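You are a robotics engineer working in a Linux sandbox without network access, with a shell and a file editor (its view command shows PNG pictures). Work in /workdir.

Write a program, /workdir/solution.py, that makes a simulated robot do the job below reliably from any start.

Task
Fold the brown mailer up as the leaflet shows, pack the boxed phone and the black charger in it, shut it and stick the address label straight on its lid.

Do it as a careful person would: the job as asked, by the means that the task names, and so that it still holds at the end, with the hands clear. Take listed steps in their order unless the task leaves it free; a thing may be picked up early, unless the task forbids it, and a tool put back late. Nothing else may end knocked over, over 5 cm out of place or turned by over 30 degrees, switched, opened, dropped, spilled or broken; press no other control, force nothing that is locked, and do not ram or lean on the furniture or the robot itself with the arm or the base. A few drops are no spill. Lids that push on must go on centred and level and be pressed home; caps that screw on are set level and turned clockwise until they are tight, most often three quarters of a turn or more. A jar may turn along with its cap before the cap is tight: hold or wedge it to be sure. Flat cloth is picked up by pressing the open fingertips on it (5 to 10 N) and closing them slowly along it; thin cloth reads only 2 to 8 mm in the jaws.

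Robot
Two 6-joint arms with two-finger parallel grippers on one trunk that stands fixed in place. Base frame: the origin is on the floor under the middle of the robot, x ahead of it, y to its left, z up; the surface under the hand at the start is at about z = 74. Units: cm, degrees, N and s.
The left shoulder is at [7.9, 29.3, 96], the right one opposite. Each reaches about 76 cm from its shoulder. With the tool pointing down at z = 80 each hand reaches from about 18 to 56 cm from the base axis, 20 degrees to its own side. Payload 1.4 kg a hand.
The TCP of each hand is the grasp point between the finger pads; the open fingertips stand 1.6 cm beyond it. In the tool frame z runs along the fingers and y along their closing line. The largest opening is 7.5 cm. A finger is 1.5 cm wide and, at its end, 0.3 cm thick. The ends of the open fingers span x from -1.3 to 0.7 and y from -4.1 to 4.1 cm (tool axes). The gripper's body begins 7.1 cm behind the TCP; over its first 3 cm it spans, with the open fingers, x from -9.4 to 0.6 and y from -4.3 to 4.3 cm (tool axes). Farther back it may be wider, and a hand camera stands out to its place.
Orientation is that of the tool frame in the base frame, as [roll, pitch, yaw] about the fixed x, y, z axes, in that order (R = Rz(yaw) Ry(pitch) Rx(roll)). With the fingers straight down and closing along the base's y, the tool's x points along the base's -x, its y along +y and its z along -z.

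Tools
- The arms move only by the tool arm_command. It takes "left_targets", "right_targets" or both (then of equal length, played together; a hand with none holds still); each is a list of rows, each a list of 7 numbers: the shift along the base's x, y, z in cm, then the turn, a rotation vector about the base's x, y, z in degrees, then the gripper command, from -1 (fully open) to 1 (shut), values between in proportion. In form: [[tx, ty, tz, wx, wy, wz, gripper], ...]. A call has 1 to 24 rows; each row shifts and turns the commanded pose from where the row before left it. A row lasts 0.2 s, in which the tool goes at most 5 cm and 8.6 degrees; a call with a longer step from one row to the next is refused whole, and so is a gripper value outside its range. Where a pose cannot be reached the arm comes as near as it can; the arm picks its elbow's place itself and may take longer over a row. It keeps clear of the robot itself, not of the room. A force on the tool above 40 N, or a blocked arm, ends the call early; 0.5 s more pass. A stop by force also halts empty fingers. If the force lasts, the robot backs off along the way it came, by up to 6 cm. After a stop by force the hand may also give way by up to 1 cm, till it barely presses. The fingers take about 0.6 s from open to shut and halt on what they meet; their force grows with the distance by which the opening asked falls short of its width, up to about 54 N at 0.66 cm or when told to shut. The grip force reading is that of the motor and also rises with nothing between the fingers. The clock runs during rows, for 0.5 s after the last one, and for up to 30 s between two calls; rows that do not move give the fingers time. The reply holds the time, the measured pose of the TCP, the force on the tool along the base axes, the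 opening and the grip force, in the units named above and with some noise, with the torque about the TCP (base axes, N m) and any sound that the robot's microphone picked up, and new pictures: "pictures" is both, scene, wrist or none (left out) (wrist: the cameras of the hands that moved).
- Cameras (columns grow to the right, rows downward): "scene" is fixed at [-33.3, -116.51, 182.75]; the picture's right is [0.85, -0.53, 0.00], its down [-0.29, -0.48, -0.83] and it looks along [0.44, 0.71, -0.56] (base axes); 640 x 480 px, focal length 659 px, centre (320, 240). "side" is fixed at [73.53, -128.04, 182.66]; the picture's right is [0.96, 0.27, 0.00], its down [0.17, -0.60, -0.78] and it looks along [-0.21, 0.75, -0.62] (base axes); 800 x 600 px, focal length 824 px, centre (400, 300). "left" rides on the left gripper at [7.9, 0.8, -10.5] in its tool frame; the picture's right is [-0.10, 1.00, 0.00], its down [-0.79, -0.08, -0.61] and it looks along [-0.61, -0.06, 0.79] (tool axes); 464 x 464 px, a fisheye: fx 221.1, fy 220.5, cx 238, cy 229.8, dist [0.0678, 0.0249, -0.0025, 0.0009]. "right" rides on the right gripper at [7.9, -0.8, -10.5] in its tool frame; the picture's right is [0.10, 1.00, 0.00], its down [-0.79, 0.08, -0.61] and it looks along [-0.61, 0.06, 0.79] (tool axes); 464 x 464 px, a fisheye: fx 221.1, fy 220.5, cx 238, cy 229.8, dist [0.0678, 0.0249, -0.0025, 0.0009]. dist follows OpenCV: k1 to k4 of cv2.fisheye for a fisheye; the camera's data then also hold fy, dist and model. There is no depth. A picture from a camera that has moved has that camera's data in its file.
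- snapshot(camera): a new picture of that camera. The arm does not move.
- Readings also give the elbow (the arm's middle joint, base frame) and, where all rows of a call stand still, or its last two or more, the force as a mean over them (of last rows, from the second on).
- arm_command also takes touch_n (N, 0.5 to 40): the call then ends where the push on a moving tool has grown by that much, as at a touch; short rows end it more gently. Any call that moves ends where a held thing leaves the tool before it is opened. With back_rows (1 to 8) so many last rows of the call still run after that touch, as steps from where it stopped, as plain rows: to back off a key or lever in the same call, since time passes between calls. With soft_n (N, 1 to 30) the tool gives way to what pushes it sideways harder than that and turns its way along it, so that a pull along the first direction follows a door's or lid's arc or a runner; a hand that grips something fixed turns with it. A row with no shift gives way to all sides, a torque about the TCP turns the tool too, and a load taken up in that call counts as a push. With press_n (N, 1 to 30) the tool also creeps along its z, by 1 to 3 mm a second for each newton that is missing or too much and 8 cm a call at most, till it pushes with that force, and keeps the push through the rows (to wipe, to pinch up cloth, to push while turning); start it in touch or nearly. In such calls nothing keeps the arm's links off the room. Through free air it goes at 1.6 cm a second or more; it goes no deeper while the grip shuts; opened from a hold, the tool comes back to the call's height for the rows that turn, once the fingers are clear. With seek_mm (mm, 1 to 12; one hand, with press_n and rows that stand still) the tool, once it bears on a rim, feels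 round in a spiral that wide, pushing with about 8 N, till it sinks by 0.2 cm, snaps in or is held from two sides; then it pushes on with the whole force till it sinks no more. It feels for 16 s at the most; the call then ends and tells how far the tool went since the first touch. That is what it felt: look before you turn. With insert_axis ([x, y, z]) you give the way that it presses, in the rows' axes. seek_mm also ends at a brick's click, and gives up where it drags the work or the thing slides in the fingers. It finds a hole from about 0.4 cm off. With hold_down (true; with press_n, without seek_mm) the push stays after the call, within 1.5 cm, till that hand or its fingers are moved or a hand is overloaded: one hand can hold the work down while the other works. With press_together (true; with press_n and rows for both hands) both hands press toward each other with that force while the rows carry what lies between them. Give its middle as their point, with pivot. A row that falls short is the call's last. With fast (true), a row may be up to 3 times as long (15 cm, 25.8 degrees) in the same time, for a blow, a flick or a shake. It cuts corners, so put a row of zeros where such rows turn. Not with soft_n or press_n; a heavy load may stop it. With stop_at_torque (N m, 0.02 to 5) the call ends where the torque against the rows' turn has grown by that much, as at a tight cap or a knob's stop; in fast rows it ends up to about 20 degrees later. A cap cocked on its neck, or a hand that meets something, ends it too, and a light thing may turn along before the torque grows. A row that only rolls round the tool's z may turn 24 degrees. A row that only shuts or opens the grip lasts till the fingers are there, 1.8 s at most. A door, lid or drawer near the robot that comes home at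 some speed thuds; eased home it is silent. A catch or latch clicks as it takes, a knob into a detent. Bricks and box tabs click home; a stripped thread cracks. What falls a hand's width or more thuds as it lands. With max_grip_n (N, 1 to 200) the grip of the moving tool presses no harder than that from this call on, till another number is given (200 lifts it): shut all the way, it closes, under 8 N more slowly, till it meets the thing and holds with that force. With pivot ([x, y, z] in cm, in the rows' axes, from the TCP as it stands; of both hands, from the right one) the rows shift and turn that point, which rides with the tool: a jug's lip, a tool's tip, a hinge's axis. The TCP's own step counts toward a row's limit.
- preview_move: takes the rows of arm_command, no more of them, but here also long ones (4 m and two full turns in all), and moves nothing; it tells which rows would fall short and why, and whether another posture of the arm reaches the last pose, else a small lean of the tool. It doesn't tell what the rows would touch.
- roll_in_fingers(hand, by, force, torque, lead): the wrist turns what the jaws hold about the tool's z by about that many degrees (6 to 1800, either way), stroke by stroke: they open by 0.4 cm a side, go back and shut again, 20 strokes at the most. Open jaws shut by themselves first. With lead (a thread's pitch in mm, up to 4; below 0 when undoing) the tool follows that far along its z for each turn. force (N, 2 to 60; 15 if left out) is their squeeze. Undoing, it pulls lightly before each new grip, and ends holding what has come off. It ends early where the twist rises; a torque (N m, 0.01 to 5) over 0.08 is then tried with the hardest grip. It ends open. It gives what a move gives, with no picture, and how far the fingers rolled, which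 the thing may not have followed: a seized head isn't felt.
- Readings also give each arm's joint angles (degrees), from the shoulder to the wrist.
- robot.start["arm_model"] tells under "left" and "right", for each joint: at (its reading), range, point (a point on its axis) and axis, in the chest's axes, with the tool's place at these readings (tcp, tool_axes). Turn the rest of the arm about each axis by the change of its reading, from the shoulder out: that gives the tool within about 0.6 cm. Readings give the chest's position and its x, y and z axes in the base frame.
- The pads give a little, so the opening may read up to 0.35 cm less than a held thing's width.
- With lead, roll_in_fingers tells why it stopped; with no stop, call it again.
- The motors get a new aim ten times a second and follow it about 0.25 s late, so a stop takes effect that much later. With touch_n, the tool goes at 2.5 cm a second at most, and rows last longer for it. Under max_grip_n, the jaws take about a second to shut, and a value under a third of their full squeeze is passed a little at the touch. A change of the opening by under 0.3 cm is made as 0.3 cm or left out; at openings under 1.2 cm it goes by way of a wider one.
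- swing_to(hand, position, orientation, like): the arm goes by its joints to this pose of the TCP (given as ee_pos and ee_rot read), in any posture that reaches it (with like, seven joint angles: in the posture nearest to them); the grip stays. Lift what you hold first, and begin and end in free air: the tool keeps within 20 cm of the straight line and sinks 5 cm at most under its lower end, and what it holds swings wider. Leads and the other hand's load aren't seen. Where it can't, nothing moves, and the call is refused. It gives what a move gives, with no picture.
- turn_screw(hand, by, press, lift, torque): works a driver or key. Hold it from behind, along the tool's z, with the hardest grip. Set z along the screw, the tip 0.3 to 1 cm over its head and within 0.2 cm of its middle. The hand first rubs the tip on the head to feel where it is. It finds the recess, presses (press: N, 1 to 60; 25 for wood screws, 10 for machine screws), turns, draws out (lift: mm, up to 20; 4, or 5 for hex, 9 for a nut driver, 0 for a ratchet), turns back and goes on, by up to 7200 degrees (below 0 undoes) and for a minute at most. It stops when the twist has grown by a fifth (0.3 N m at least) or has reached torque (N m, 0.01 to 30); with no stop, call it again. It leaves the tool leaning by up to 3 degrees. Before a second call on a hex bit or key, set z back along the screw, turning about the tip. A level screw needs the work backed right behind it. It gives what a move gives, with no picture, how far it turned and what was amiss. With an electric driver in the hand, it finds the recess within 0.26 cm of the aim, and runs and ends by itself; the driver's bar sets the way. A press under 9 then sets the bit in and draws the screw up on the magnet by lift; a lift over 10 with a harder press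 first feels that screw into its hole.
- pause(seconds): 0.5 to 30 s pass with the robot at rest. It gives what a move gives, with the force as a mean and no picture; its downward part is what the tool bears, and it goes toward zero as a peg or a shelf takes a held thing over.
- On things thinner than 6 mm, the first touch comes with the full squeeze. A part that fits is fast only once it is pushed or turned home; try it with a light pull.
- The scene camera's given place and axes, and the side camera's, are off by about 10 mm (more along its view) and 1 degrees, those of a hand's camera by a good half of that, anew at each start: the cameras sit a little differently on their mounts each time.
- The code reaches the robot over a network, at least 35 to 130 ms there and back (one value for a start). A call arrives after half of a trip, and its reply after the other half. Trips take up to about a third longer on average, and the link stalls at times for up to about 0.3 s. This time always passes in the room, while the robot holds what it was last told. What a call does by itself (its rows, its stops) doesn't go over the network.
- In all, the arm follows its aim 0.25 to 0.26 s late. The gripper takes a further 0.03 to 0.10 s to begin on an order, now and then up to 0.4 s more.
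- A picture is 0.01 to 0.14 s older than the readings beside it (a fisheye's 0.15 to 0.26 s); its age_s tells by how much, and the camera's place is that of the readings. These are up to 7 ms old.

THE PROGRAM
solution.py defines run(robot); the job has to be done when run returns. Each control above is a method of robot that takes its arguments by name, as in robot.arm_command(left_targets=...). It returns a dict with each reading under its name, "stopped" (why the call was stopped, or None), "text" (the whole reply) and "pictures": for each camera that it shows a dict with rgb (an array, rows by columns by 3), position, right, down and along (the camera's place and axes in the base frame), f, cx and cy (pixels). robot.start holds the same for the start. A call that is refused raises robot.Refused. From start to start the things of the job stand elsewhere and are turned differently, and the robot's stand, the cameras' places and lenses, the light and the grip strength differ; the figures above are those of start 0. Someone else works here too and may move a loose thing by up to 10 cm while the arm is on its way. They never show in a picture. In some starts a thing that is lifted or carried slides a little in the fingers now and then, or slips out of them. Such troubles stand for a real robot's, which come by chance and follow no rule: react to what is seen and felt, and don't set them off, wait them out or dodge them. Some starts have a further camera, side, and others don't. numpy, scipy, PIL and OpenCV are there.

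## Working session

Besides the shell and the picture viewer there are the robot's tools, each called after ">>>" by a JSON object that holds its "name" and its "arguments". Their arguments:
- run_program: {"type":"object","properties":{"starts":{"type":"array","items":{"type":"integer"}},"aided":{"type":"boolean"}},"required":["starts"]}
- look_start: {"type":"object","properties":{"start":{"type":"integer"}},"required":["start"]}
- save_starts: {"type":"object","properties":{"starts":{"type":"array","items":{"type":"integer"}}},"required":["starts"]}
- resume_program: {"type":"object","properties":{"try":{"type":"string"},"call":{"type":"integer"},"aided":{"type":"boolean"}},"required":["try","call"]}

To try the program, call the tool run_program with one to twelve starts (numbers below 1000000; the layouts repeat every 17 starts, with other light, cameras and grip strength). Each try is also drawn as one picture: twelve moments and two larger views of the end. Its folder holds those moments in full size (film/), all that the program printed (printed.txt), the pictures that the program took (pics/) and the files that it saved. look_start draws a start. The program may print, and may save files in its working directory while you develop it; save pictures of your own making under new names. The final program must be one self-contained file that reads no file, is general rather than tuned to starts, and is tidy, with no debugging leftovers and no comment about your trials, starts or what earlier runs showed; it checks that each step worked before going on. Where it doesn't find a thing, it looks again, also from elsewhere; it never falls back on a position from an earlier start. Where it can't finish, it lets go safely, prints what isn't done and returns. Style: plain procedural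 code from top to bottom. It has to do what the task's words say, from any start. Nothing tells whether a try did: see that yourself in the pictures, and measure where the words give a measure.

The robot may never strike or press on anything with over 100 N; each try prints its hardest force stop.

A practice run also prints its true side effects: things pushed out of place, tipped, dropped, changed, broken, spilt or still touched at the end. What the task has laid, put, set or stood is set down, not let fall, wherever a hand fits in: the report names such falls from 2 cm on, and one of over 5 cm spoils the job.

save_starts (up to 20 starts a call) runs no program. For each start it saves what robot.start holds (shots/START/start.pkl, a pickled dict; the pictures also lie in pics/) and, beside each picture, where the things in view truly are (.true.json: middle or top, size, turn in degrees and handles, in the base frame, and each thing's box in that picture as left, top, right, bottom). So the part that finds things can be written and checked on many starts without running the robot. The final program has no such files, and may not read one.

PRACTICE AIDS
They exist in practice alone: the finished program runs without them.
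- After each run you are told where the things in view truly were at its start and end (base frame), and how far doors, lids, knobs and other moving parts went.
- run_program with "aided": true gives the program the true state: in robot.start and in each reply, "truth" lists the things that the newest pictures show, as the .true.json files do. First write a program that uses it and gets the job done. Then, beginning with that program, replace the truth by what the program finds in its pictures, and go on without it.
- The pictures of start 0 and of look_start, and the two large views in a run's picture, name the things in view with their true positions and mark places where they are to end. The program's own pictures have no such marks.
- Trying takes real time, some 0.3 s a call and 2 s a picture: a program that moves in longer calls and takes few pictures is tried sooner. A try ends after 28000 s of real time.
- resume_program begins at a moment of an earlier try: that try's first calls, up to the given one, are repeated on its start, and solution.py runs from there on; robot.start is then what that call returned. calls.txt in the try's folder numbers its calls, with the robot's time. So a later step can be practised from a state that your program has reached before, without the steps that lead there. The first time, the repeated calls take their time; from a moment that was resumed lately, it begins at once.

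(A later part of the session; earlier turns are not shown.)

```bash
cd /workdir && cat src/p7_fold.py
```

```text
from p6_handle import *


# ---------------------------------------------------------------- folding the box
# A crease springs back to about half of the furthest that it has been bent, so what has to stay
# up by itself is first folded flat.

def fold(name):
    return S.mailer.folds.get(name, 0)


def fold_back_ear(hand):
    """Lifts the flat ear's edge by the friction of a finger's pad, then pushes the ear over and flat."""
    def pose(out, height, tilt, force=None):
        return aim(hand, (7.8, EAR_V + out, height), lean(12, tilt), opening=5, finger=OUT, force=force)

    press({OTHER[hand]: ((8, 6, CARD), lean(np.clip(2 * S.mailer.origin[0] - 60, 15, 27), 10))}, 12)
    travel({hand: [above(pose(6.5, 0, 15), 10), above(pose(6.5, 0, 15), 3)]})
    if fold(hand + ' back ear') < 12:
        go(hand, pose(6.5, 0, 15), pose(6.5, 0, 15, (0, 0, -4)), speed=1, rest=1)
        go(hand, pose(5.07, 0, 15, (0, -2, -4)), pose(5.07, 0, 15, (0, -8, -3)), speed=1, rest=1)
        flick = []
        for angle in (14, 28, 42, 55):
            c, s = cos_sin(angle)
            flick.append(pose(5.07 * c, 5.07 * s + 0.7, 15 - 0.4 * angle, (0, -8 * c, -5.6 * s)))
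        go(hand, *flick, speed=4.9, turn=8.5)
        go(hand, pose(7, 5, 25), pose(6.3, 1, 25))
    way = [pose(6.3, 0.3, 25), pose(4.2, 0.5, 25), pose(3.3, 1.2, 25, (0, -2, 0))]
    for angle in range(40, 161, 20):
        c, s = cos_sin(angle)
        way.append(pose(3.6 * c, 3.6 * s + CARD, 25 - 0.06 * angle, (0, -1.5 * s, 1.5 * c)))
    go(hand, *way, pose(-3.6, 0.6, 15, (0, 0, -8)), speed=1.5, rest=1)
    go(hand, pose(-3.6, 0.9, 15), pose(-1, 6, 15), pose(2, 9, 15))


def back_ear_stands(hand):
    name = hand + ' back ear'
    return 72 < look([{name: 90}], {name: (0, 120)})[name] < 115


def back_ear_pose(hand, angle, tilt, opening=0., push=0.):
    """Jaws round the standing back ear, when the back wall is at this angle."""
    c, s = cos_sin(angle)
    point = (DEPTH + 3.3 * c - 2.9 * s, EAR_V, CARD / 2 + 3.3 * s + 2.9 * c)
    return aim(hand, point, lean(tilt, 0), opening=opening, force=-UP * push)


def take_back_ear(hand, angle, tilt):
    travel({hand: [above(back_ear_pose(hand, angle, tilt + 8, 4.5), 7)]})
    go(hand, back_ear_pose(hand, angle, tilt, 4.5), rest=1)
    grip(hand, 0, max_grip_n=200)
    if read_opening(hand) < 0.08:
        raise Trouble(f'the {hand} back ear is not in the fingers')


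def slide_blank(hand):
    """Takes the blank by a standing ear and slides it to its place."""
    park(OTHER[hand])
    take_back_ear(hand, fold('back'), 14)
    way = []
    for pose in slide_way(S.mailer, S.place):
        S.mailer = moved(pose, **S.mailer.folds)
        way.append(back_ear_pose(hand, fold('back'), 14, push=0.5))
    go(hand, *way, speed=1.5, turn=3, rest=2)
    let_go(hand)


def out_of_place(distance, angle):
    return np.linalg.norm(S.mailer.origin - S.place.origin) > distance or abs(heading(S.mailer.axes)) > angle


def blank_in_place():
    look()
    return not out_of_place(2, 5)


def keep_in_place():
    if out_of_place(3.5, 9):
        slide_blank('right')
        look()


def turn_back_wall(hand, angles, upright, push=3.):
    """Turns the back wall by the ear in the jaws; the fingers point straight down at the angle `upright`."""
    go(hand, *[back_ear_pose(hand, angle, angle - upright, push=push) for angle in angles], rest=2)


def crease_back_wall():
    """Bends the back wall for good, so that the lid's weight can tip the front of the blank up."""
    keep_in_place()
    start = fold('back')
    take_back_ear('right', start, 1)
    turn_back_wall('right', np.linspace(start, start + 54 - fold('base'), 9), start - 1)
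    turn_back_wall('right', start + vec(45, 36, 27, 19), start - 1, 1)
    let_go('right')


def back_wall_creased():
    folds = look([{'base': 0, 'back': 19}], {'base': (0, 32), 'back': (0, 32)})
    return folds['base'] + folds['back'] > 12


def push_front_wall(end):
    """The left hand's near finger pushes the front wall round its crease, as hard as that takes."""
    def pose(angle, force=None):
        c, s = cos_sin(angle)
        point = (-DEPTH - 4.6 * c - 0.3 * s, 3.5, 0.45 + 4.6 * s - 0.3 * c)
        late = ramp(angle, 30, 178)
        return aim('left', point, lean(24 - 24 * late, 28), OUT, OPEN - 1.5 * late, FRONT, force)

    angle, push = -99, 2.
    for _ in range(24):
        u, _, z = fingertip('left', FRONT)
        before, angle = angle, np.degrees(np.arctan2(z - 0.45, -DEPTH - u)) + 4
        if angle > end - 4 or push == 12 and angle < before + 1:
            break
        push = np.clip(push + 0.2 * (14 - angle + before), 2, 12)
        c, s = cos_sin(angle)
        go('left', pose(min(angle + 14, end), (push * s, 0, push * c)), speed=1.2)
    if end > 150:
        go('left', pose(178, (0, 0, -11)), speed=1, rest=1)
    go('left', *[pose(back) for back in np.arange(min(angle, 170), 0.57 * end - 30, -15)], speed=2)
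    go('left', shifted(S.command['left'], S.mailer.axes[:, 0] * -1.5 - S.command['left'][1][:, 2] * 4))


def lift_front_wall():
    """Pressing the creased back wall down tips the front up. A finger goes under the front wall and
    keeps it up while the base is pressed down again."""
    def under(distance, depth, tilt, push=0.):
        c, s = cos_sin(tipped)
        point = (DEPTH - distance * c - depth * s, 3.5, max(distance * s - depth * c, 0.6))
        return aim('left', point, lean(tilt, 28), OUT, OPEN, FRONT, vec(push, 0, push))

    def on_base(angle, push=0.):
        c, s = cos_sin(angle)
        return aim('right', (DEPTH - 7.6 * c, 0.5, CARD + 7.6 * s), lean(5, 28), force=-UP * push)

    keep_in_place()
    tipped = fold('base') + fold('back')
    press({'right': ((8.5, 0.5, CARD), lean(8, 24))}, 4)
    travel({'left': [above(under(18.6, 1.8, 7), 9), under(18.6, 1.8, 7)]})
    go('left', under(16.5, 2.4, 18), under(14.3, 2.6, 28), speed=1, rest=1)
    rise('right', height=7)
    travel({'right': [above(on_base(tipped), 5), above(on_base(tipped), 1.5)]})
    for share, push, backing in ((0.8, 1, 0), (0.5, 4, 1.5), (0.2, 7, 3), (0, 13, 4)):
        move({'right': [on_base(tipped * share, push)], 'left': [under(14.3, 2.6, 28, backing)]}, speed=0.6)
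    push_front_wall(95)


def front_wall_lifted():
    return look([{'front': 40}], {'front': (0, 70)})['front'] > 24


def fold_front_wall():
    keep_in_place()
    press({'right': ((2.8, 0.5, CARD), lean(5, 28))}, 14)
    c, s = cos_sin(fold('front'))
    outside = aim('left', (-DEPTH - 6.5 * c - 1.8, 3.5, 4.6 * s - 0.8), lean(12, 28), OUT, OPEN, FRONT)
    travel({'left': [above(outside, 9), outside]})
    push_front_wall(170)


def front_wall_stands():
    ears = {hand + ' front ear': (-50, 10) for hand in HANDS}
    folds = look([{'front': 88, **dict.fromkeys(ears, -35)}, {'front': 40}], {'front': (0, 110), **ears})
    return 74 < folds['front'] < 110


def fold_front_ear(hand):
    """Turns the ear of the standing front wall inward in the jaws, then pinches it flat on the wall."""
    def gripped(angle, opening, jaws=None, radius=3.9):
        (c, s), (jaw_c, jaw_s) = cos_sin(angle), cos_sin(angle if jaws is None else jaws)
        point = vec(-DEPTH, EAR_V, CARD / 2) + wall @ (radius * s, radius * c, 3.4)
        return aim(hand, point, wall @ -UP, wall @ (-jaw_s, -jaw_c, 0), opening, (-jaw_c, jaw_s, 0))

    def swept(angle, opening, push=0.):
        c, s = cos_sin(angle)
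        point = (-DEPTH + 3.3 * s - 0.9 * max(c, 0) - 0.2 * min(c, 0), EAR_V + 3.3 * c + 1.8 * s * s, 3.4)
        return aim(hand, point, lean(0, 22), OUT, opening, BACK, vec(c, -s, 0) * push)

    keep_in_place()
    wall = rot_y(fold('front') - 90)
    press({OTHER[hand]: ((-0.5, 13, CARD), lean(12, 8))}, 12)
    if fold(hand + ' front ear') < 62:
        travel({hand: [above(gripped(-62, OPEN, 35, 3.6), 9), gripped(-62, OPEN, 35, 3.6)]})
        closing = zip((-45, -30, -15, 0, 8, 15, 25, 35), (7, 6, 5, 4, 3, 2, 1, 0.5))
        go(hand, *[gripped(angle, opening, 35, 3.6) for angle, opening in closing], speed=1, rest=1, max_grip_n=25)
        go(hand, gripped(35, 0), rest=3)
        go(hand, *[gripped(angle, 0) for angle in range(50, 151, 10)], rest=1)
        go(hand, *[gripped(angle, 0) for angle in range(140, 89, -10)])
        go(hand, gripped(90, 3), gripped(90, 3), above(gripped(90, 3), 6), max_grip_n=200)
    go(hand, above(swept(60, 7), 7), swept(60, 7))
    closing = zip((80, 100, 120, 135, 150, 165), (7, 7, 6, 4.5, 3, 2))
    go(hand, *[swept(angle, opening, 1) for angle, opening in closing], speed=0.8, rest=1)
    go(hand, aim(hand, (0.15 - DEPTH, 6.2, 3.4), lean(0, 22), OUT), speed=0.5, rest=4, max_grip_n=200)
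    go(hand, *[swept(angle, opening) for angle, opening in ((165, 2), (140, 4), (120, 6), (90, 7))], speed=1)
    go(hand, above(swept(80, 7), 7), speed=2)


def front_ear_stands(hand):
    name = hand + ' front ear'
    return look([{name: 92}], {name: (-50, 110)})[name] > 80


def hold_back_wall_up():
    """Leaves the left hand holding the back wall upright by its ear. The right wrist starts the turn,
    and while both hands hold, they slide the box to where its sides have room."""
    if holds('left'):
        return
    start = fold('back')
    take_back_ear('right', start, -2)
    turn_back_wall('right', np.linspace(start, 50, 9), start + 2)
    take_back_ear('left', 50, 2)
    S.mailer = moved(S.side_place, **{**S.mailer.folds, 'base': 0, 'back': 50})
    move({'right': [back_ear_pose('right', 50, 48 - start, push=2)], 'left': [back_ear_pose('left', 50, 2, push=2)]},
         speed=1.2, turn=3, rest=1)
    let_go('right')
    turn_back_wall('left', np.linspace(50, 88, 7), 48)
    S.holder = 'left'
    look([{'back': 88}], {'back': (70, 100)})


def square_front_wall():
    """Pushes the front wall in till its ears stand on the base, so that the sides' rims fit over them."""
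    def pose(gap, push=0.):
        return aim('right', (-DEPTH - gap, 5, 5), lean(-6, 28), OUT, force=vec(push, 0, 0))

    travel({'right': [above(pose(4), 7), pose(4)]})
    go('right', pose(1.5), pose(0.3, 2), pose(0, 4), speed=0.8, rest=1)
    go('right', pose(0.3), pose(3), above(pose(3), 6), speed=1.5)


def hold_wall(hand):
    def pose(opening, push=0.):
        return aim(hand, (-1.5, 9.53, 3.6), lean(22, 0), opening=opening, force=-UP * push)

    if not holds(hand):
        travel({hand: [above(pose(4), 7)]})
        go(hand, pose(4), rest=1)
        grip(hand, 0, max_grip_n=200)
    go(hand, pose(0, 4), speed=1, rest=1)
    S.holder = hand


def side_pose(hand, v, z, tilt, opening, force=None):
    """The inner fingertip on a point over the middle of a side, the fingers leaning inward."""
    return aim(hand, (-1.5, v, z), lean(22 / cos_sin(tilt)[0] ** 0.8, tilt), FRONT, opening, IN, force)


def raise_side(hand, rock):
    """The other hand rocks the box so that the fingertips get under the side, which they then push up."""
    def pose(angle, radius, tilt, opening):
        c, s = cos_sin(angle)
        return side_pose(hand, WIDTH + radius * c, radius * s, tilt, opening, vec(0, -s, c))

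    holder, level = OTHER[hand], S.command[OTHER[hand]]
    origin, axes = mirrored(holder)
    v, z = vec(*cos_sin(rock - 2)) * (23.42 + WIDTH) - (WIDTH, 1.9)
    go(holder, turned(level, origin + axes[:, 1] * WIDTH, axes[:, 0] * rock * SIDE[hand]), turn=4, rest=1)
    travel({hand: [side_pose(hand, v + 2.5, 15, 35, 0), side_pose(hand, v + 2.5, z, 35, 0)]})
    go(hand, side_pose(hand, v - 1.5, z, 35, 0), speed=1.2, rest=1)
    move({hand: [pose(angle, 11.3, 40, 0) for angle in np.linspace(5 + 2 * rock, 48, 4)], holder: [level]},
         speed=1.2, turn=4, rest=1)
    go(hand, pose(58, 11.3, 48, 3.5), pose(74, 10.9, 52, 6), speed=1.2)


def roll_side(hand):
    """Rolls the side's outer half in over the ears while the outer finger backs the wall. The inner finger
    first draws the narrow rim over, then rides up so that the tabs clear the base, and at last drags
    them down into their slots."""
    def pose(angle, radius, tilt, push, pull=0.):
        c, s = cos_sin(angle)
        v, z = 9.5 + radius * c + 0.45 * s, 6.65 + radius * s - 0.45 * c
        return side_pose(hand, v, z, tilt, min(7, (10.2 - v) / cos_sin(tilt)[0] + 5 * ramp(angle, 150, 100)),
                         vec(0, -s, c) * push + vec(0, c, s) * pull)

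    def astride(v, z, opening, push=0.):
        return aim(hand, (-1.5, v, z), lean(22, 0), opening=opening, force=-UP * push)

    go(hand, pose(100, 4.3, 55, 2), pose(120, 4, 55, 3), pose(135, 3.8, 52, 3), pose(150, 3.8, 46, 3),
       pose(165, 4, 40, 3), pose(180, 4.5, 32, 3, 1), speed=1.2, rest=1)
    S.heard = ''
    go(hand, pose(195, 5.2, 22, 2, 1), pose(210, 5.7, 12, 1.5), pose(225, 5.7, 5, 1, -1), pose(240, 5.6, 0, 0, -2),
       speed=0.8, rest=1, max_grip_n=200)
    for squeeze in (8, 12, 6, 14, 10):
        go(hand, astride(8.7, 1.3, 2.8), astride(9.1, 1.4, 1.9), astride(9.5, 1.7, 0), speed=0.2, rest=4, max_grip_n=200)
        if read_opening(hand) < 1.2 and S.heard.count('click') < 2:
            go(hand, astride(9.5, 2.1, 1.3), rest=3)
            go(hand, astride(9.5, 2.1, 0), rest=5, max_grip_n=squeeze)
            for push in (6, 1.6 * squeeze):
                if S.heard.count('click') < 2:
                    go(hand, astride(9.5, 1.9, 0, push), speed=1, rest=1)
        if S.heard.count('click') > 1:
            break


def fold_side(hand):
    if hand == 'right':
        hold_back_wall_up()
        square_front_wall()
    else:
        hold_wall('right')
    raise_side(hand, {'right': 9, 'left': 20}[hand])
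    roll_side(hand)
    let_go(hand)


def side_locked(hand):
    """A side whose tabs are not in springs back."""
    wall, rim, liner = (f'{hand} {part}' for part in ('wall', 'rim', 'liner'))
    locked = {wall: 90, rim: 82, liner: 98, 'front': 88, 'back': 88, hand + ' front ear': 90, hand + ' back ear': 90}
    if look([locked, {wall: 50, rim: 45, liner: 50}], {wall: (0, 95)})[wall] < 75:
        return False
    S.mailer = moved(S.mailer, **locked)
    S.locked |= {name for name in locked if hand in name}
    let_go(OTHER[hand])
    return True
```

```bash
cd /workdir && cat src/p5_survey.py src/p9_main.py
```

```text
from p4_calib import *


# ---------------------------------------------------------------- poses
# Poses are written for the left hand in the mailer's frame and mirrored for the right hand.

FRONT, BACK, OUT, IN = (-1, 0, 0), (1, 0, 0), (0, 1, 0), (0, -1, 0)
ROOM = lying(0, 0, 0)


def lean(forward=0., inward=0.):
    """The way the fingers point when they lean from straight down."""
    return vec(np.tan(np.radians(forward)), -np.tan(np.radians(inward)), -1)


def mirrored(hand, frame=None):
    frame = frame or S.mailer
    return vec(*frame.origin[:2], TABLE), rot_z(heading(frame.axes)) * (1, SIDE[hand], 1)


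def aim(hand, point, along, camera=FRONT, opening=0., finger=None, force=None, frame=None):
    """The command that puts a fingertip, the one toward `finger` if given, on a point."""
    origin, axes = mirrored(hand, frame)
    R = tool_axes(axes @ along, axes @ camera)
    sign = 0 if finger is None else np.sign(R[:, 1] @ axes @ finger)
    return goal(hand, origin + axes @ point, R, opening, sign, None if force is None else axes @ force)


def fingertip(hand, finger=None):
    origin, axes = mirrored(hand)
    p, R = true_pose(hand)
    sign = 0 if finger is None else np.sign(R[:, 1] @ axes @ finger)
    return (p + R @ vec(0, sign * read_opening(hand) / 2, TIP) - origin) @ axes


def above(command, height):
    return shifted(command, UP * height)


def rise(*hands, height=14.):
    """Eases off whatever the hands push on and takes the fingertips straight up to a height."""
    here = {hand: (*read_pose(hand), S.command[hand][2]) for hand in hands}
    move({hand: [pose, above(pose, max(height - fingertip(hand)[2], 0))] for hand, pose in here.items()})


def holds(hand):
    return S.holder == hand and read_opening(hand) > 0.08


def let_go(hand):
    """Eases off, opens the jaws if there is card in them and draws them back."""
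    go(hand, (*read_pose(hand), S.command[hand][2]), speed=1.5)
    if 0.08 < read_opening(hand) < 4:
        grip(hand, 4)
    go(hand, shifted(S.command[hand], UP * 2 - S.command[hand][1][:, 2] * 7))
    S.holder = None if S.holder == hand else S.holder


def press(spots, newtons):
    """Each hand comes down with shut jaws on its spot (point, way of the fingers) and stays pressing."""
    ways = {hand: [aim(hand, *spot, force=-UP * push) for push in (0, min(4, newtons), newtons)]
            for hand, spot in spots.items()}
    travel({hand: [above(way[0], 12), above(way[0], 3)] for hand, way in ways.items()})
    move(ways, speed=0.8, rest=1)


# ---------------------------------------------------------------- the survey

OUTLOOKS = (((34, 17, 23), lean(8, 6)), ((42, 31, 24), lean(22, 0)), ((36, 31, 20), lean(12, 0)))
POSTURES = (((44, 12, 14), lean(15, 10), FRONT), ((46, 10, 12), lean(35, 0), FRONT),
            ((30, 10, 12), lean(-10, 15), FRONT), ((35, 14, 12), lean(0, 0), (-0.5, -0.8, 0)),
            ((33, 15, 14), lean(0, 20), (-0.6, 0.8, 0)), ((38, 6, 11), lean(20, 28), OUT),
            ((36, 14, 13), lean(10, 50), OUT), ((28, 6, 10), lean(15, 28), OUT))


def park(*hands):
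    travel({hand: [aim(hand, *OUTLOOKS[-1], frame=ROOM)] for hand in hands})


def survey():
    """Calibrates both arms and maps the bench."""
    S.mailer, S.sightings, S.places = lying(36, 0, 0), [], []
    pictures = {hand: [] for hand in HANDS}
    for opening in (OPEN, 0):
        travel({hand: [aim(hand, *OUTLOOKS[0], opening=opening, frame=ROOM)] * 3 for hand in HANDS})
        for hand in HANDS:
            pictures[hand].append(photograph(hand))
    S.mount = {hand: fit_mount(pictures[hand]) for hand in HANDS}
    views = []
    for hand in HANDS:
        S.error[hand][9:] = S.mount[hand][0]
    for outlook in OUTLOOKS:
        travel({hand: [aim(hand, *outlook, frame=ROOM)] for hand in HANDS})
        for hand in HANDS:
            views.append(photograph(hand))
            sight_blank(views[-1])
    for hand in HANDS:
        for posture in POSTURES:
            travel({hand: [aim(hand, *posture, frame=ROOM)]})
            sight_blank(photograph(hand))
        park(hand)
    if min(sum(sighting.hand == hand for sighting in S.sightings) for hand in HANDS) < 3:
        raise Trouble('the flat mailer was not found')
    for view in views:
        view.position, view.axes = camera_pose(view, S.error[view.hand])
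    S.things = {name: max((find(name, view) for view in views), key=lambda thing: thing.score) for name in SIZE}
    S.wood = np.max([from_above(view, abs(view.tones[..., 1]) < 0.25, 0, 1.) for view in views], 0) > 0.5
    S.mat = np.max([from_above(view, view.tones[..., 2] < -0.45, 0, 1.) for view in views], 0) > 0.5


def things_found():
    return bool(S.things)
from p8b_label import *


# ---------------------------------------------------------------- the job

def make_room():
    plan_room()
    for name in ('charger', 'phone'):
        if in_the_way(name):
            set_aside(name)


def room_made():
    rise(*HANDS)
    for name in ('charger', 'phone'):
        spot(name, 'right')
    look()
    return not (in_the_way('charger') or in_the_way('phone'))


def for_each(text, act, check, things=HANDS):
    return [(text.format(thing), partial(act, thing), partial(check, thing)) for thing in things]


STEPS = [
    ('find the things', survey, things_found),
    ('make room', make_room, room_made),
    ('fold a back ear', lambda: fold_back_ear(S.first), lambda: back_ear_stands(S.first)),
    ('slide the blank to its place', lambda: slide_blank(S.first), blank_in_place),
    ('fold the other back ear', lambda: fold_back_ear(OTHER[S.first]), lambda: back_ear_stands(OTHER[S.first])),
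    ('crease the back wall', crease_back_wall, back_wall_creased),
    ('lift the front wall', lift_front_wall, front_wall_lifted),
    ('fold the front wall', fold_front_wall, front_wall_stands),
    *for_each('fold the {} front ear', fold_front_ear, front_ear_stands),
    *for_each('roll the {} side in', fold_side, side_locked, ('right', 'left')),
    *for_each('pack the {}', pack, packed, ('phone', 'charger')),
    *for_each('fold the {} wing', fold_wing, wing_stands),
    ('fold the flap', fold_flap, flap_folded),
    ('tuck the flap in', tuck_flap, flap_tucked),
    ('shut the lid', shut_lid, lid_shut),
    ('turn the box', turn_box, box_turned),
    ('take the label', take_label, label_taken),
    ('lay the label on the lid', lay_label, label_on_lid),
    ('press the label on straight', press_label, label_straight),
]


def back_off():
    """Puts back what is being carried and frees the hands, but for one that holds the box."""
    if S.carried and holding(S.carried[0]):
        put_down(*S.carried, height=11)
    S.carried = None
    for hand in sorted(HANDS, key=read_opening, reverse=True):
        if not holds(hand):
            let_go(hand)


def withdraw():
    rise(*HANDS)
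    park(*HANDS)


def attempt(name, action):
    """What an action returns, or False if it runs into trouble."""
    try:
        return action()
    except (Trouble, S.robot.Refused) as trouble:
        print(f'Trouble trying to {name}: {trouble}')
        return False


def carry_out(name, act, check):
    for _ in range(4):
        if attempt(name, act) is False:
            attempt('back off', back_off)
        if attempt(name, check):
            return True
    return False


def run(robot):
    set_up(robot)
    for index, step in enumerate(STEPS):
        if not carry_out(*step):
            print('Not done:', '; '.join(name for name, _, _ in STEPS[index:]))
            S.holder = None
            attempt('let go', back_off)
            break
    else:
        print('The mailer is packed, shut and labelled.')
    attempt('take the hands away', withdraw)
```

```bash
cd /workdir && cat src/p6_handle.py
```

```text
from p5_survey import *


# ---------------------------------------------------------------- looking at the mailer

LOOKOUT = ((-3, 17, 19), lean(8, 6))
POSE_SLACK = vec(1.5, 1.5, 0.1, 0.3, 0.3, 5)


def moved(mailer, shift=(0, 0), turn=0., **folds):
    new = lying(*mailer.origin[:2] + shift, heading(mailer.axes) + turn)
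    new.folds = {**mailer.folds, **folds}
    return new


def fold_score(views, mailer):
    score = 0
    for view in views:
        panel, points, halves, _ = placed_edges(mailer.origin, mailer.axes, mailer.folds, view.position)
        _, offsets, strength, weight = edge_marks(view, points, halves, 4)
        score += weight @ (support(offsets, strength, 1.5) - CHANCE)
    return score


def locate(views, guesses, unsure):
    """The mailer's pose and folds in these views; the folds named in `unsure` are sought over a range."""
    def fit(guess, reach):
        bent = {name: 6 for name in NAMES if name in unsure or abs(guess.folds.get(name, 0)) > 3 and name not in S.locked}
        return fit_mailer(views, guess, POSE_SLACK, VIEW_SLACK, bent, reach)

    def refold(best, cameras):
        for name, (low, high) in unsure.items():
            tries = [SimpleNamespace(**{**vars(best), 'folds': {**best.folds, name: angle}})
                     for angle in np.arange(low, high + 1, 4.)]
            best = max(tries + [best], key=lambda guess: fold_score(cameras, guess))
        return fit(best, 8)

    found = []
    for span, turns in ((1.5, (0,)), (4.5, (-8, 0, 8)), (10.5, (-12, 0, 12))):
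        offsets = np.arange(-span, span + 1, 3)
        for guess in guesses:
            starts = [guess] + [moved(guess, (x, y), turn) for x in offsets for y in offsets for turn in turns]
            found.append(refold(*max((fit(start, 16) for start in starts), key=lambda result: result[0].score))[0])
        best = max(found, key=lambda result: result.score)
        if best.match > 0.55:
            break
    return best


def look(outcomes=(), unsure=None):
    """Takes the free hands to their lookouts and finds the mailer anew. Each of the outcomes gives folds
    that may have changed. With its back wall creased, the blank rests on that or on its base."""
    guesses = [moved(S.mailer, **folds) for folds in (*outcomes, {})]
    for guess in list(guesses):
        base, back = guess.folds.get('base', 0), guess.folds.get('back', 0)
        if S.holder and not holds(S.holder) and back > 60:
            base, back = 43, 0
        if 8 < base + back < 60:
            guesses += [moved(guess, base=tipped, back=base + back - tipped)
                        for tipped in np.linspace(0, base + back, 2 + int(base + back) // 20) if abs(tipped - guess.folds.get('base', 0)) > 4]
    hands = [hand for hand in HANDS if not holds(hand)]
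    square = lying(np.clip(S.mailer.origin[0], 32, 41), S.mailer.origin[1], 0)
    rise(*hands)
    for shift in (0, (-3, 3, 3), (3, 2, 2)):
        travel({hand: [aim(hand, vec(*LOOKOUT[0]) + shift, LOOKOUT[1], frame=square)] for hand in hands})
        S.views = [photograph(hand) for hand in hands]
        found = locate(S.views, guesses, unsure or {})
        if found.match > 0.45:
            S.mailer = found
            return found.folds
    raise Trouble('the mailer was not found')


# ---------------------------------------------------------------- the phone and the charger

def spot(name, hand):
    """Looks for a loose thing from above its last place, and from either side of that if need be."""
    x, y, _ = S.things[name].origin
    x = np.clip(x - 4, 30, 48)
    for aside in (0, 12, -12):
        point = (x, np.clip(SIDE[hand] * y + aside, 8, 40), 20)
        travel({hand: [aim(hand, point, lean(max(10, x - 26), 0), frame=ROOM)]})
        thing = find(name, photograph(hand))
        if thing.score > 0.45:
            S.things[name] = thing
            return thing
    raise Trouble(f'the {name} was not found')


def grasp_pose(thing, grasp, opening, give=10):
    """The right hand's fingertips on the table on both sides of a thing."""
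    turn, tilt, along = grasp
    axes = rot_z(heading(thing.axes) + turn)
    point = vec(*thing.origin[:2], TABLE + 0.25 + 0.7 * cos_sin(tilt)[1]) + axes[:, 0] * along
    return goal('right', point, axes @ tool_axes(lean(tilt, 0), FRONT), opening, give=give)


def find_grasp(name, tilts, alongs=(0,)):
    """(turn, tilt, shift along the thing) of the most upright grasp that the right arm can take."""
    thing = S.things[name]
    for along in alongs:
        for tilt in tilts:
            for turn in sorted((0, 180), key=lambda turn: abs(wrapped(heading(thing.axes) + turn - 20))):
                try:
                    pose = grasp_pose(thing, (turn, tilt, along), OPEN, give=1)
                    grasp_pose(thing, (turn, tilt - 4, along), OPEN, give=1)
                except Trouble:
                    continue
                if stand_gap(pose) > 1:
                    return turn, tilt, along
    return None


def holding(name):
    return abs(read_opening('right') - SIZE[name][1]) < 0.7


def pick(name, tilts, alongs=(0,)):
    """Grips the phone or the charger across its width and lifts it a little; returns the grasp."""
    thing = spot(name, 'right')
    for _ in range(4):
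        grasp = find_grasp(name, tilts, alongs)
        if grasp is None:
            raise Trouble(f'the {name} lies out of reach')
        pose = grasp_pose(thing, grasp, OPEN)
        travel({'right': [shifted(pose, -pose[1][:, 2] * 4 + UP * 7)]})
        seen = find(name, photograph('right'))
        S.things[name] = seen if seen.score > 0.4 else spot(name, 'right')
        change = np.linalg.norm(S.things[name].origin - thing.origin)
        twist = wrapped(heading(S.things[name].axes) - heading(thing.axes), 180)
        thing = S.things[name] = lying(*S.things[name].origin[:2], heading(thing.axes) + twist)
        if change < 1.5 and abs(twist) < 8 and seen.score > 0.4:
            break
    pose = grasp_pose(thing, grasp, OPEN)
    travel({'right': [above(pose, 4)]})
    go('right', pose, speed=1.5, rest=1)
    grip('right', 0, max_grip_n=200)
    S.carried = name, thing, grasp
    go('right', shifted(pose, UP * 3, 0), speed=1.5)
    if not holding(name):
        raise Trouble(f'the {name} is not in the fingers')
    return grasp


def carry(pose, height=4.):
    """Takes the right hand's load to above a pose on the bench, just high enough to clear what lies there."""
    go('right', above(S.command['right'], max(height - fingertip('right')[2], 0)), speed=1.5, rest=2)
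    sag = S.command['right'][0][2] - read_pose('right')[0][2]
    go('right', above(pose, height + sag), rest=1)


def put_down(name, place, grasp, height=4.):
    pose = grasp_pose(place, grasp, 0)
    carry(pose, height)
    go('right', above(pose, 3), rest=1)
    if not holding(name):
        raise Trouble(f'the {name} slipped from the fingers')
    go('right', pose, speed=1., rest=2)
    S.things[name], S.carried = place, None
    grip('right', OPEN)
    rise('right')


def area(thing, size, margin):
    local = (table_grid(0, 1.) - thing.origin) @ thing.axes
    return (abs(local[..., :2]) < size[:2] / 2 + margin).all(-1)


def best_cell(blocked, stencil, cost):
    """The (x, y) at which a stencil covers the least that is blocked, for the least cost."""
    covered = cv2.filter2D(blocked.astype(np.float32), -1, stencil.astype(np.float32))
    grid = table_grid(0, 1.)
    return grid[np.unravel_index((covered + cost(grid[..., 0], grid[..., 1])).argmin(), covered.shape)][:2]


def set_aside(name):
    """Lays the phone or the charger where it is easy to take and clear of the work."""
    other, = {'phone', 'charger'} - {name}
    blocked = (S.zone | area(S.things[other], SIZE[other], 2.5) | ~(S.free | S.mat)) + 0.03 * S.mat
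    stencil = (abs(np.stack(np.mgrid[-9:10, -9:10], -1)) <= SIZE[name][:2] / 2 + 1.5).all(-1)
    _, tilt, along = pick(name, (12, 6, 18, 0, 24, -6, 30, -12, 36, 42, 48), (0, -SIZE[name][0] / 5))
    x, y = best_cell(blocked, stencil, lambda x, y: 0.01 * np.hypot(x - 44, y + 30) + np.max(
        [x - 48 - 0.4 * min(tilt, 12), 34 - x, abs(y + 32) - 14, 0 * x], 0) ** 2)
    put_down(name, lying(x, y, 0), (0, tilt, along))


# ---------------------------------------------------------------- making room

def blank_area(mailer, margin):
    inside = panel_at((table_grid(0, 1.) - mailer.origin) @ mailer.axes) >= 0
    return cv2.dilate(inside.astype(np.uint8), disc(margin)) > 0


def slide_way(start, end):
    """Poses that lead the blank to its place, keeping away from what stands left of and behind it."""
    poses = np.array([[*start.origin[:2], heading(start.axes)], [*end.origin[:2], heading(end.axes)]])
    corner = vec(*poses[:, :2].min(0), poses[1, 2])
    return [lying(*pose) for pose in np.r_[np.linspace(poses[0], corner, 5), np.linspace(corner, poses[1], 3)[1:]]]


def beside_ear(hand):
    """The patch of the bench over which a hand works on its back ear."""
    return moved(S.mailer, (S.mailer.axes @ (8, 16 * SIDE[hand], 0))[:2])


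def ear_trouble(hand):
    """How ill a back ear lies for its arm: too far, too near or by the feeder. The right one is preferred."""
    place = beside_ear(hand).origin[:2]
    reach, room = (np.linalg.norm(place - point[:2]) for point in (S.arm[hand].points[0], S.things['label'].origin))
    return max(reach - 48, 0) + max(32 - place[0], 0) + 3 * max(18 - room, 0) + SIDE[hand]


def plan_room():
    """Chooses where to fold, near the best reach of both arms: one place for the flat blank and one
    for the box once its lid is up."""
    S.free = cv2.morphologyEx(S.wood.astype(np.uint8), cv2.MORPH_OPEN, disc(2)) > 0
    for name in ('phone', 'charger'):
        S.free |= area(S.things[name], SIZE[name], 3.5) & ~S.mat
    S.free &= ~area(S.things['label'], SIZE['label'], 0.5)
    cells = np.stack(np.mgrid[-32:33, -32:33], -1)
    u, v = cells[..., 0], cells[..., 1]
    S.side_place = lying(*best_cell(~S.free, (abs(u) < 8) & (abs(v - 1) < 26), lambda x, y: (
        0.3 * (x - 38) ** 2 + 0.02 * y ** 2 + 9 * np.maximum(np.maximum(abs(x - 39) - 3, abs(y + 4) - 7), 0))), 0)
    blank = cv2.dilate((panel_at(cells) >= 0).astype(np.uint8), disc(1)) * (u > -9)
    S.place = lying(*best_cell(~S.free, blank | ((abs(u - 10) < 7) & (v > 0) & (v < 22)), lambda x, y: (
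        0.05 * (x - 37) ** 2 + 0.05 * (y - S.side_place.origin[1]) ** 2
        + 9 * np.maximum(np.maximum(abs(x - 37) - 5, abs(y + 4) - 7), 0))), 0)
    S.first = min(HANDS, key=ear_trouble)
    S.zone = blank_area(S.place, 3) | area(S.side_place, vec(14, 54), 0) | area(beside_ear(S.first), vec(10, 8), 0)
    for pose in slide_way(S.mailer, S.place):
        S.zone |= blank_area(pose, 2)


def in_the_way(name):
    return (area(S.things[name], SIZE[name], 0.5) & S.zone).any() or not find_grasp(name, PACKING_TILTS)


PACKING_TILTS = (10, 16, 22)
```

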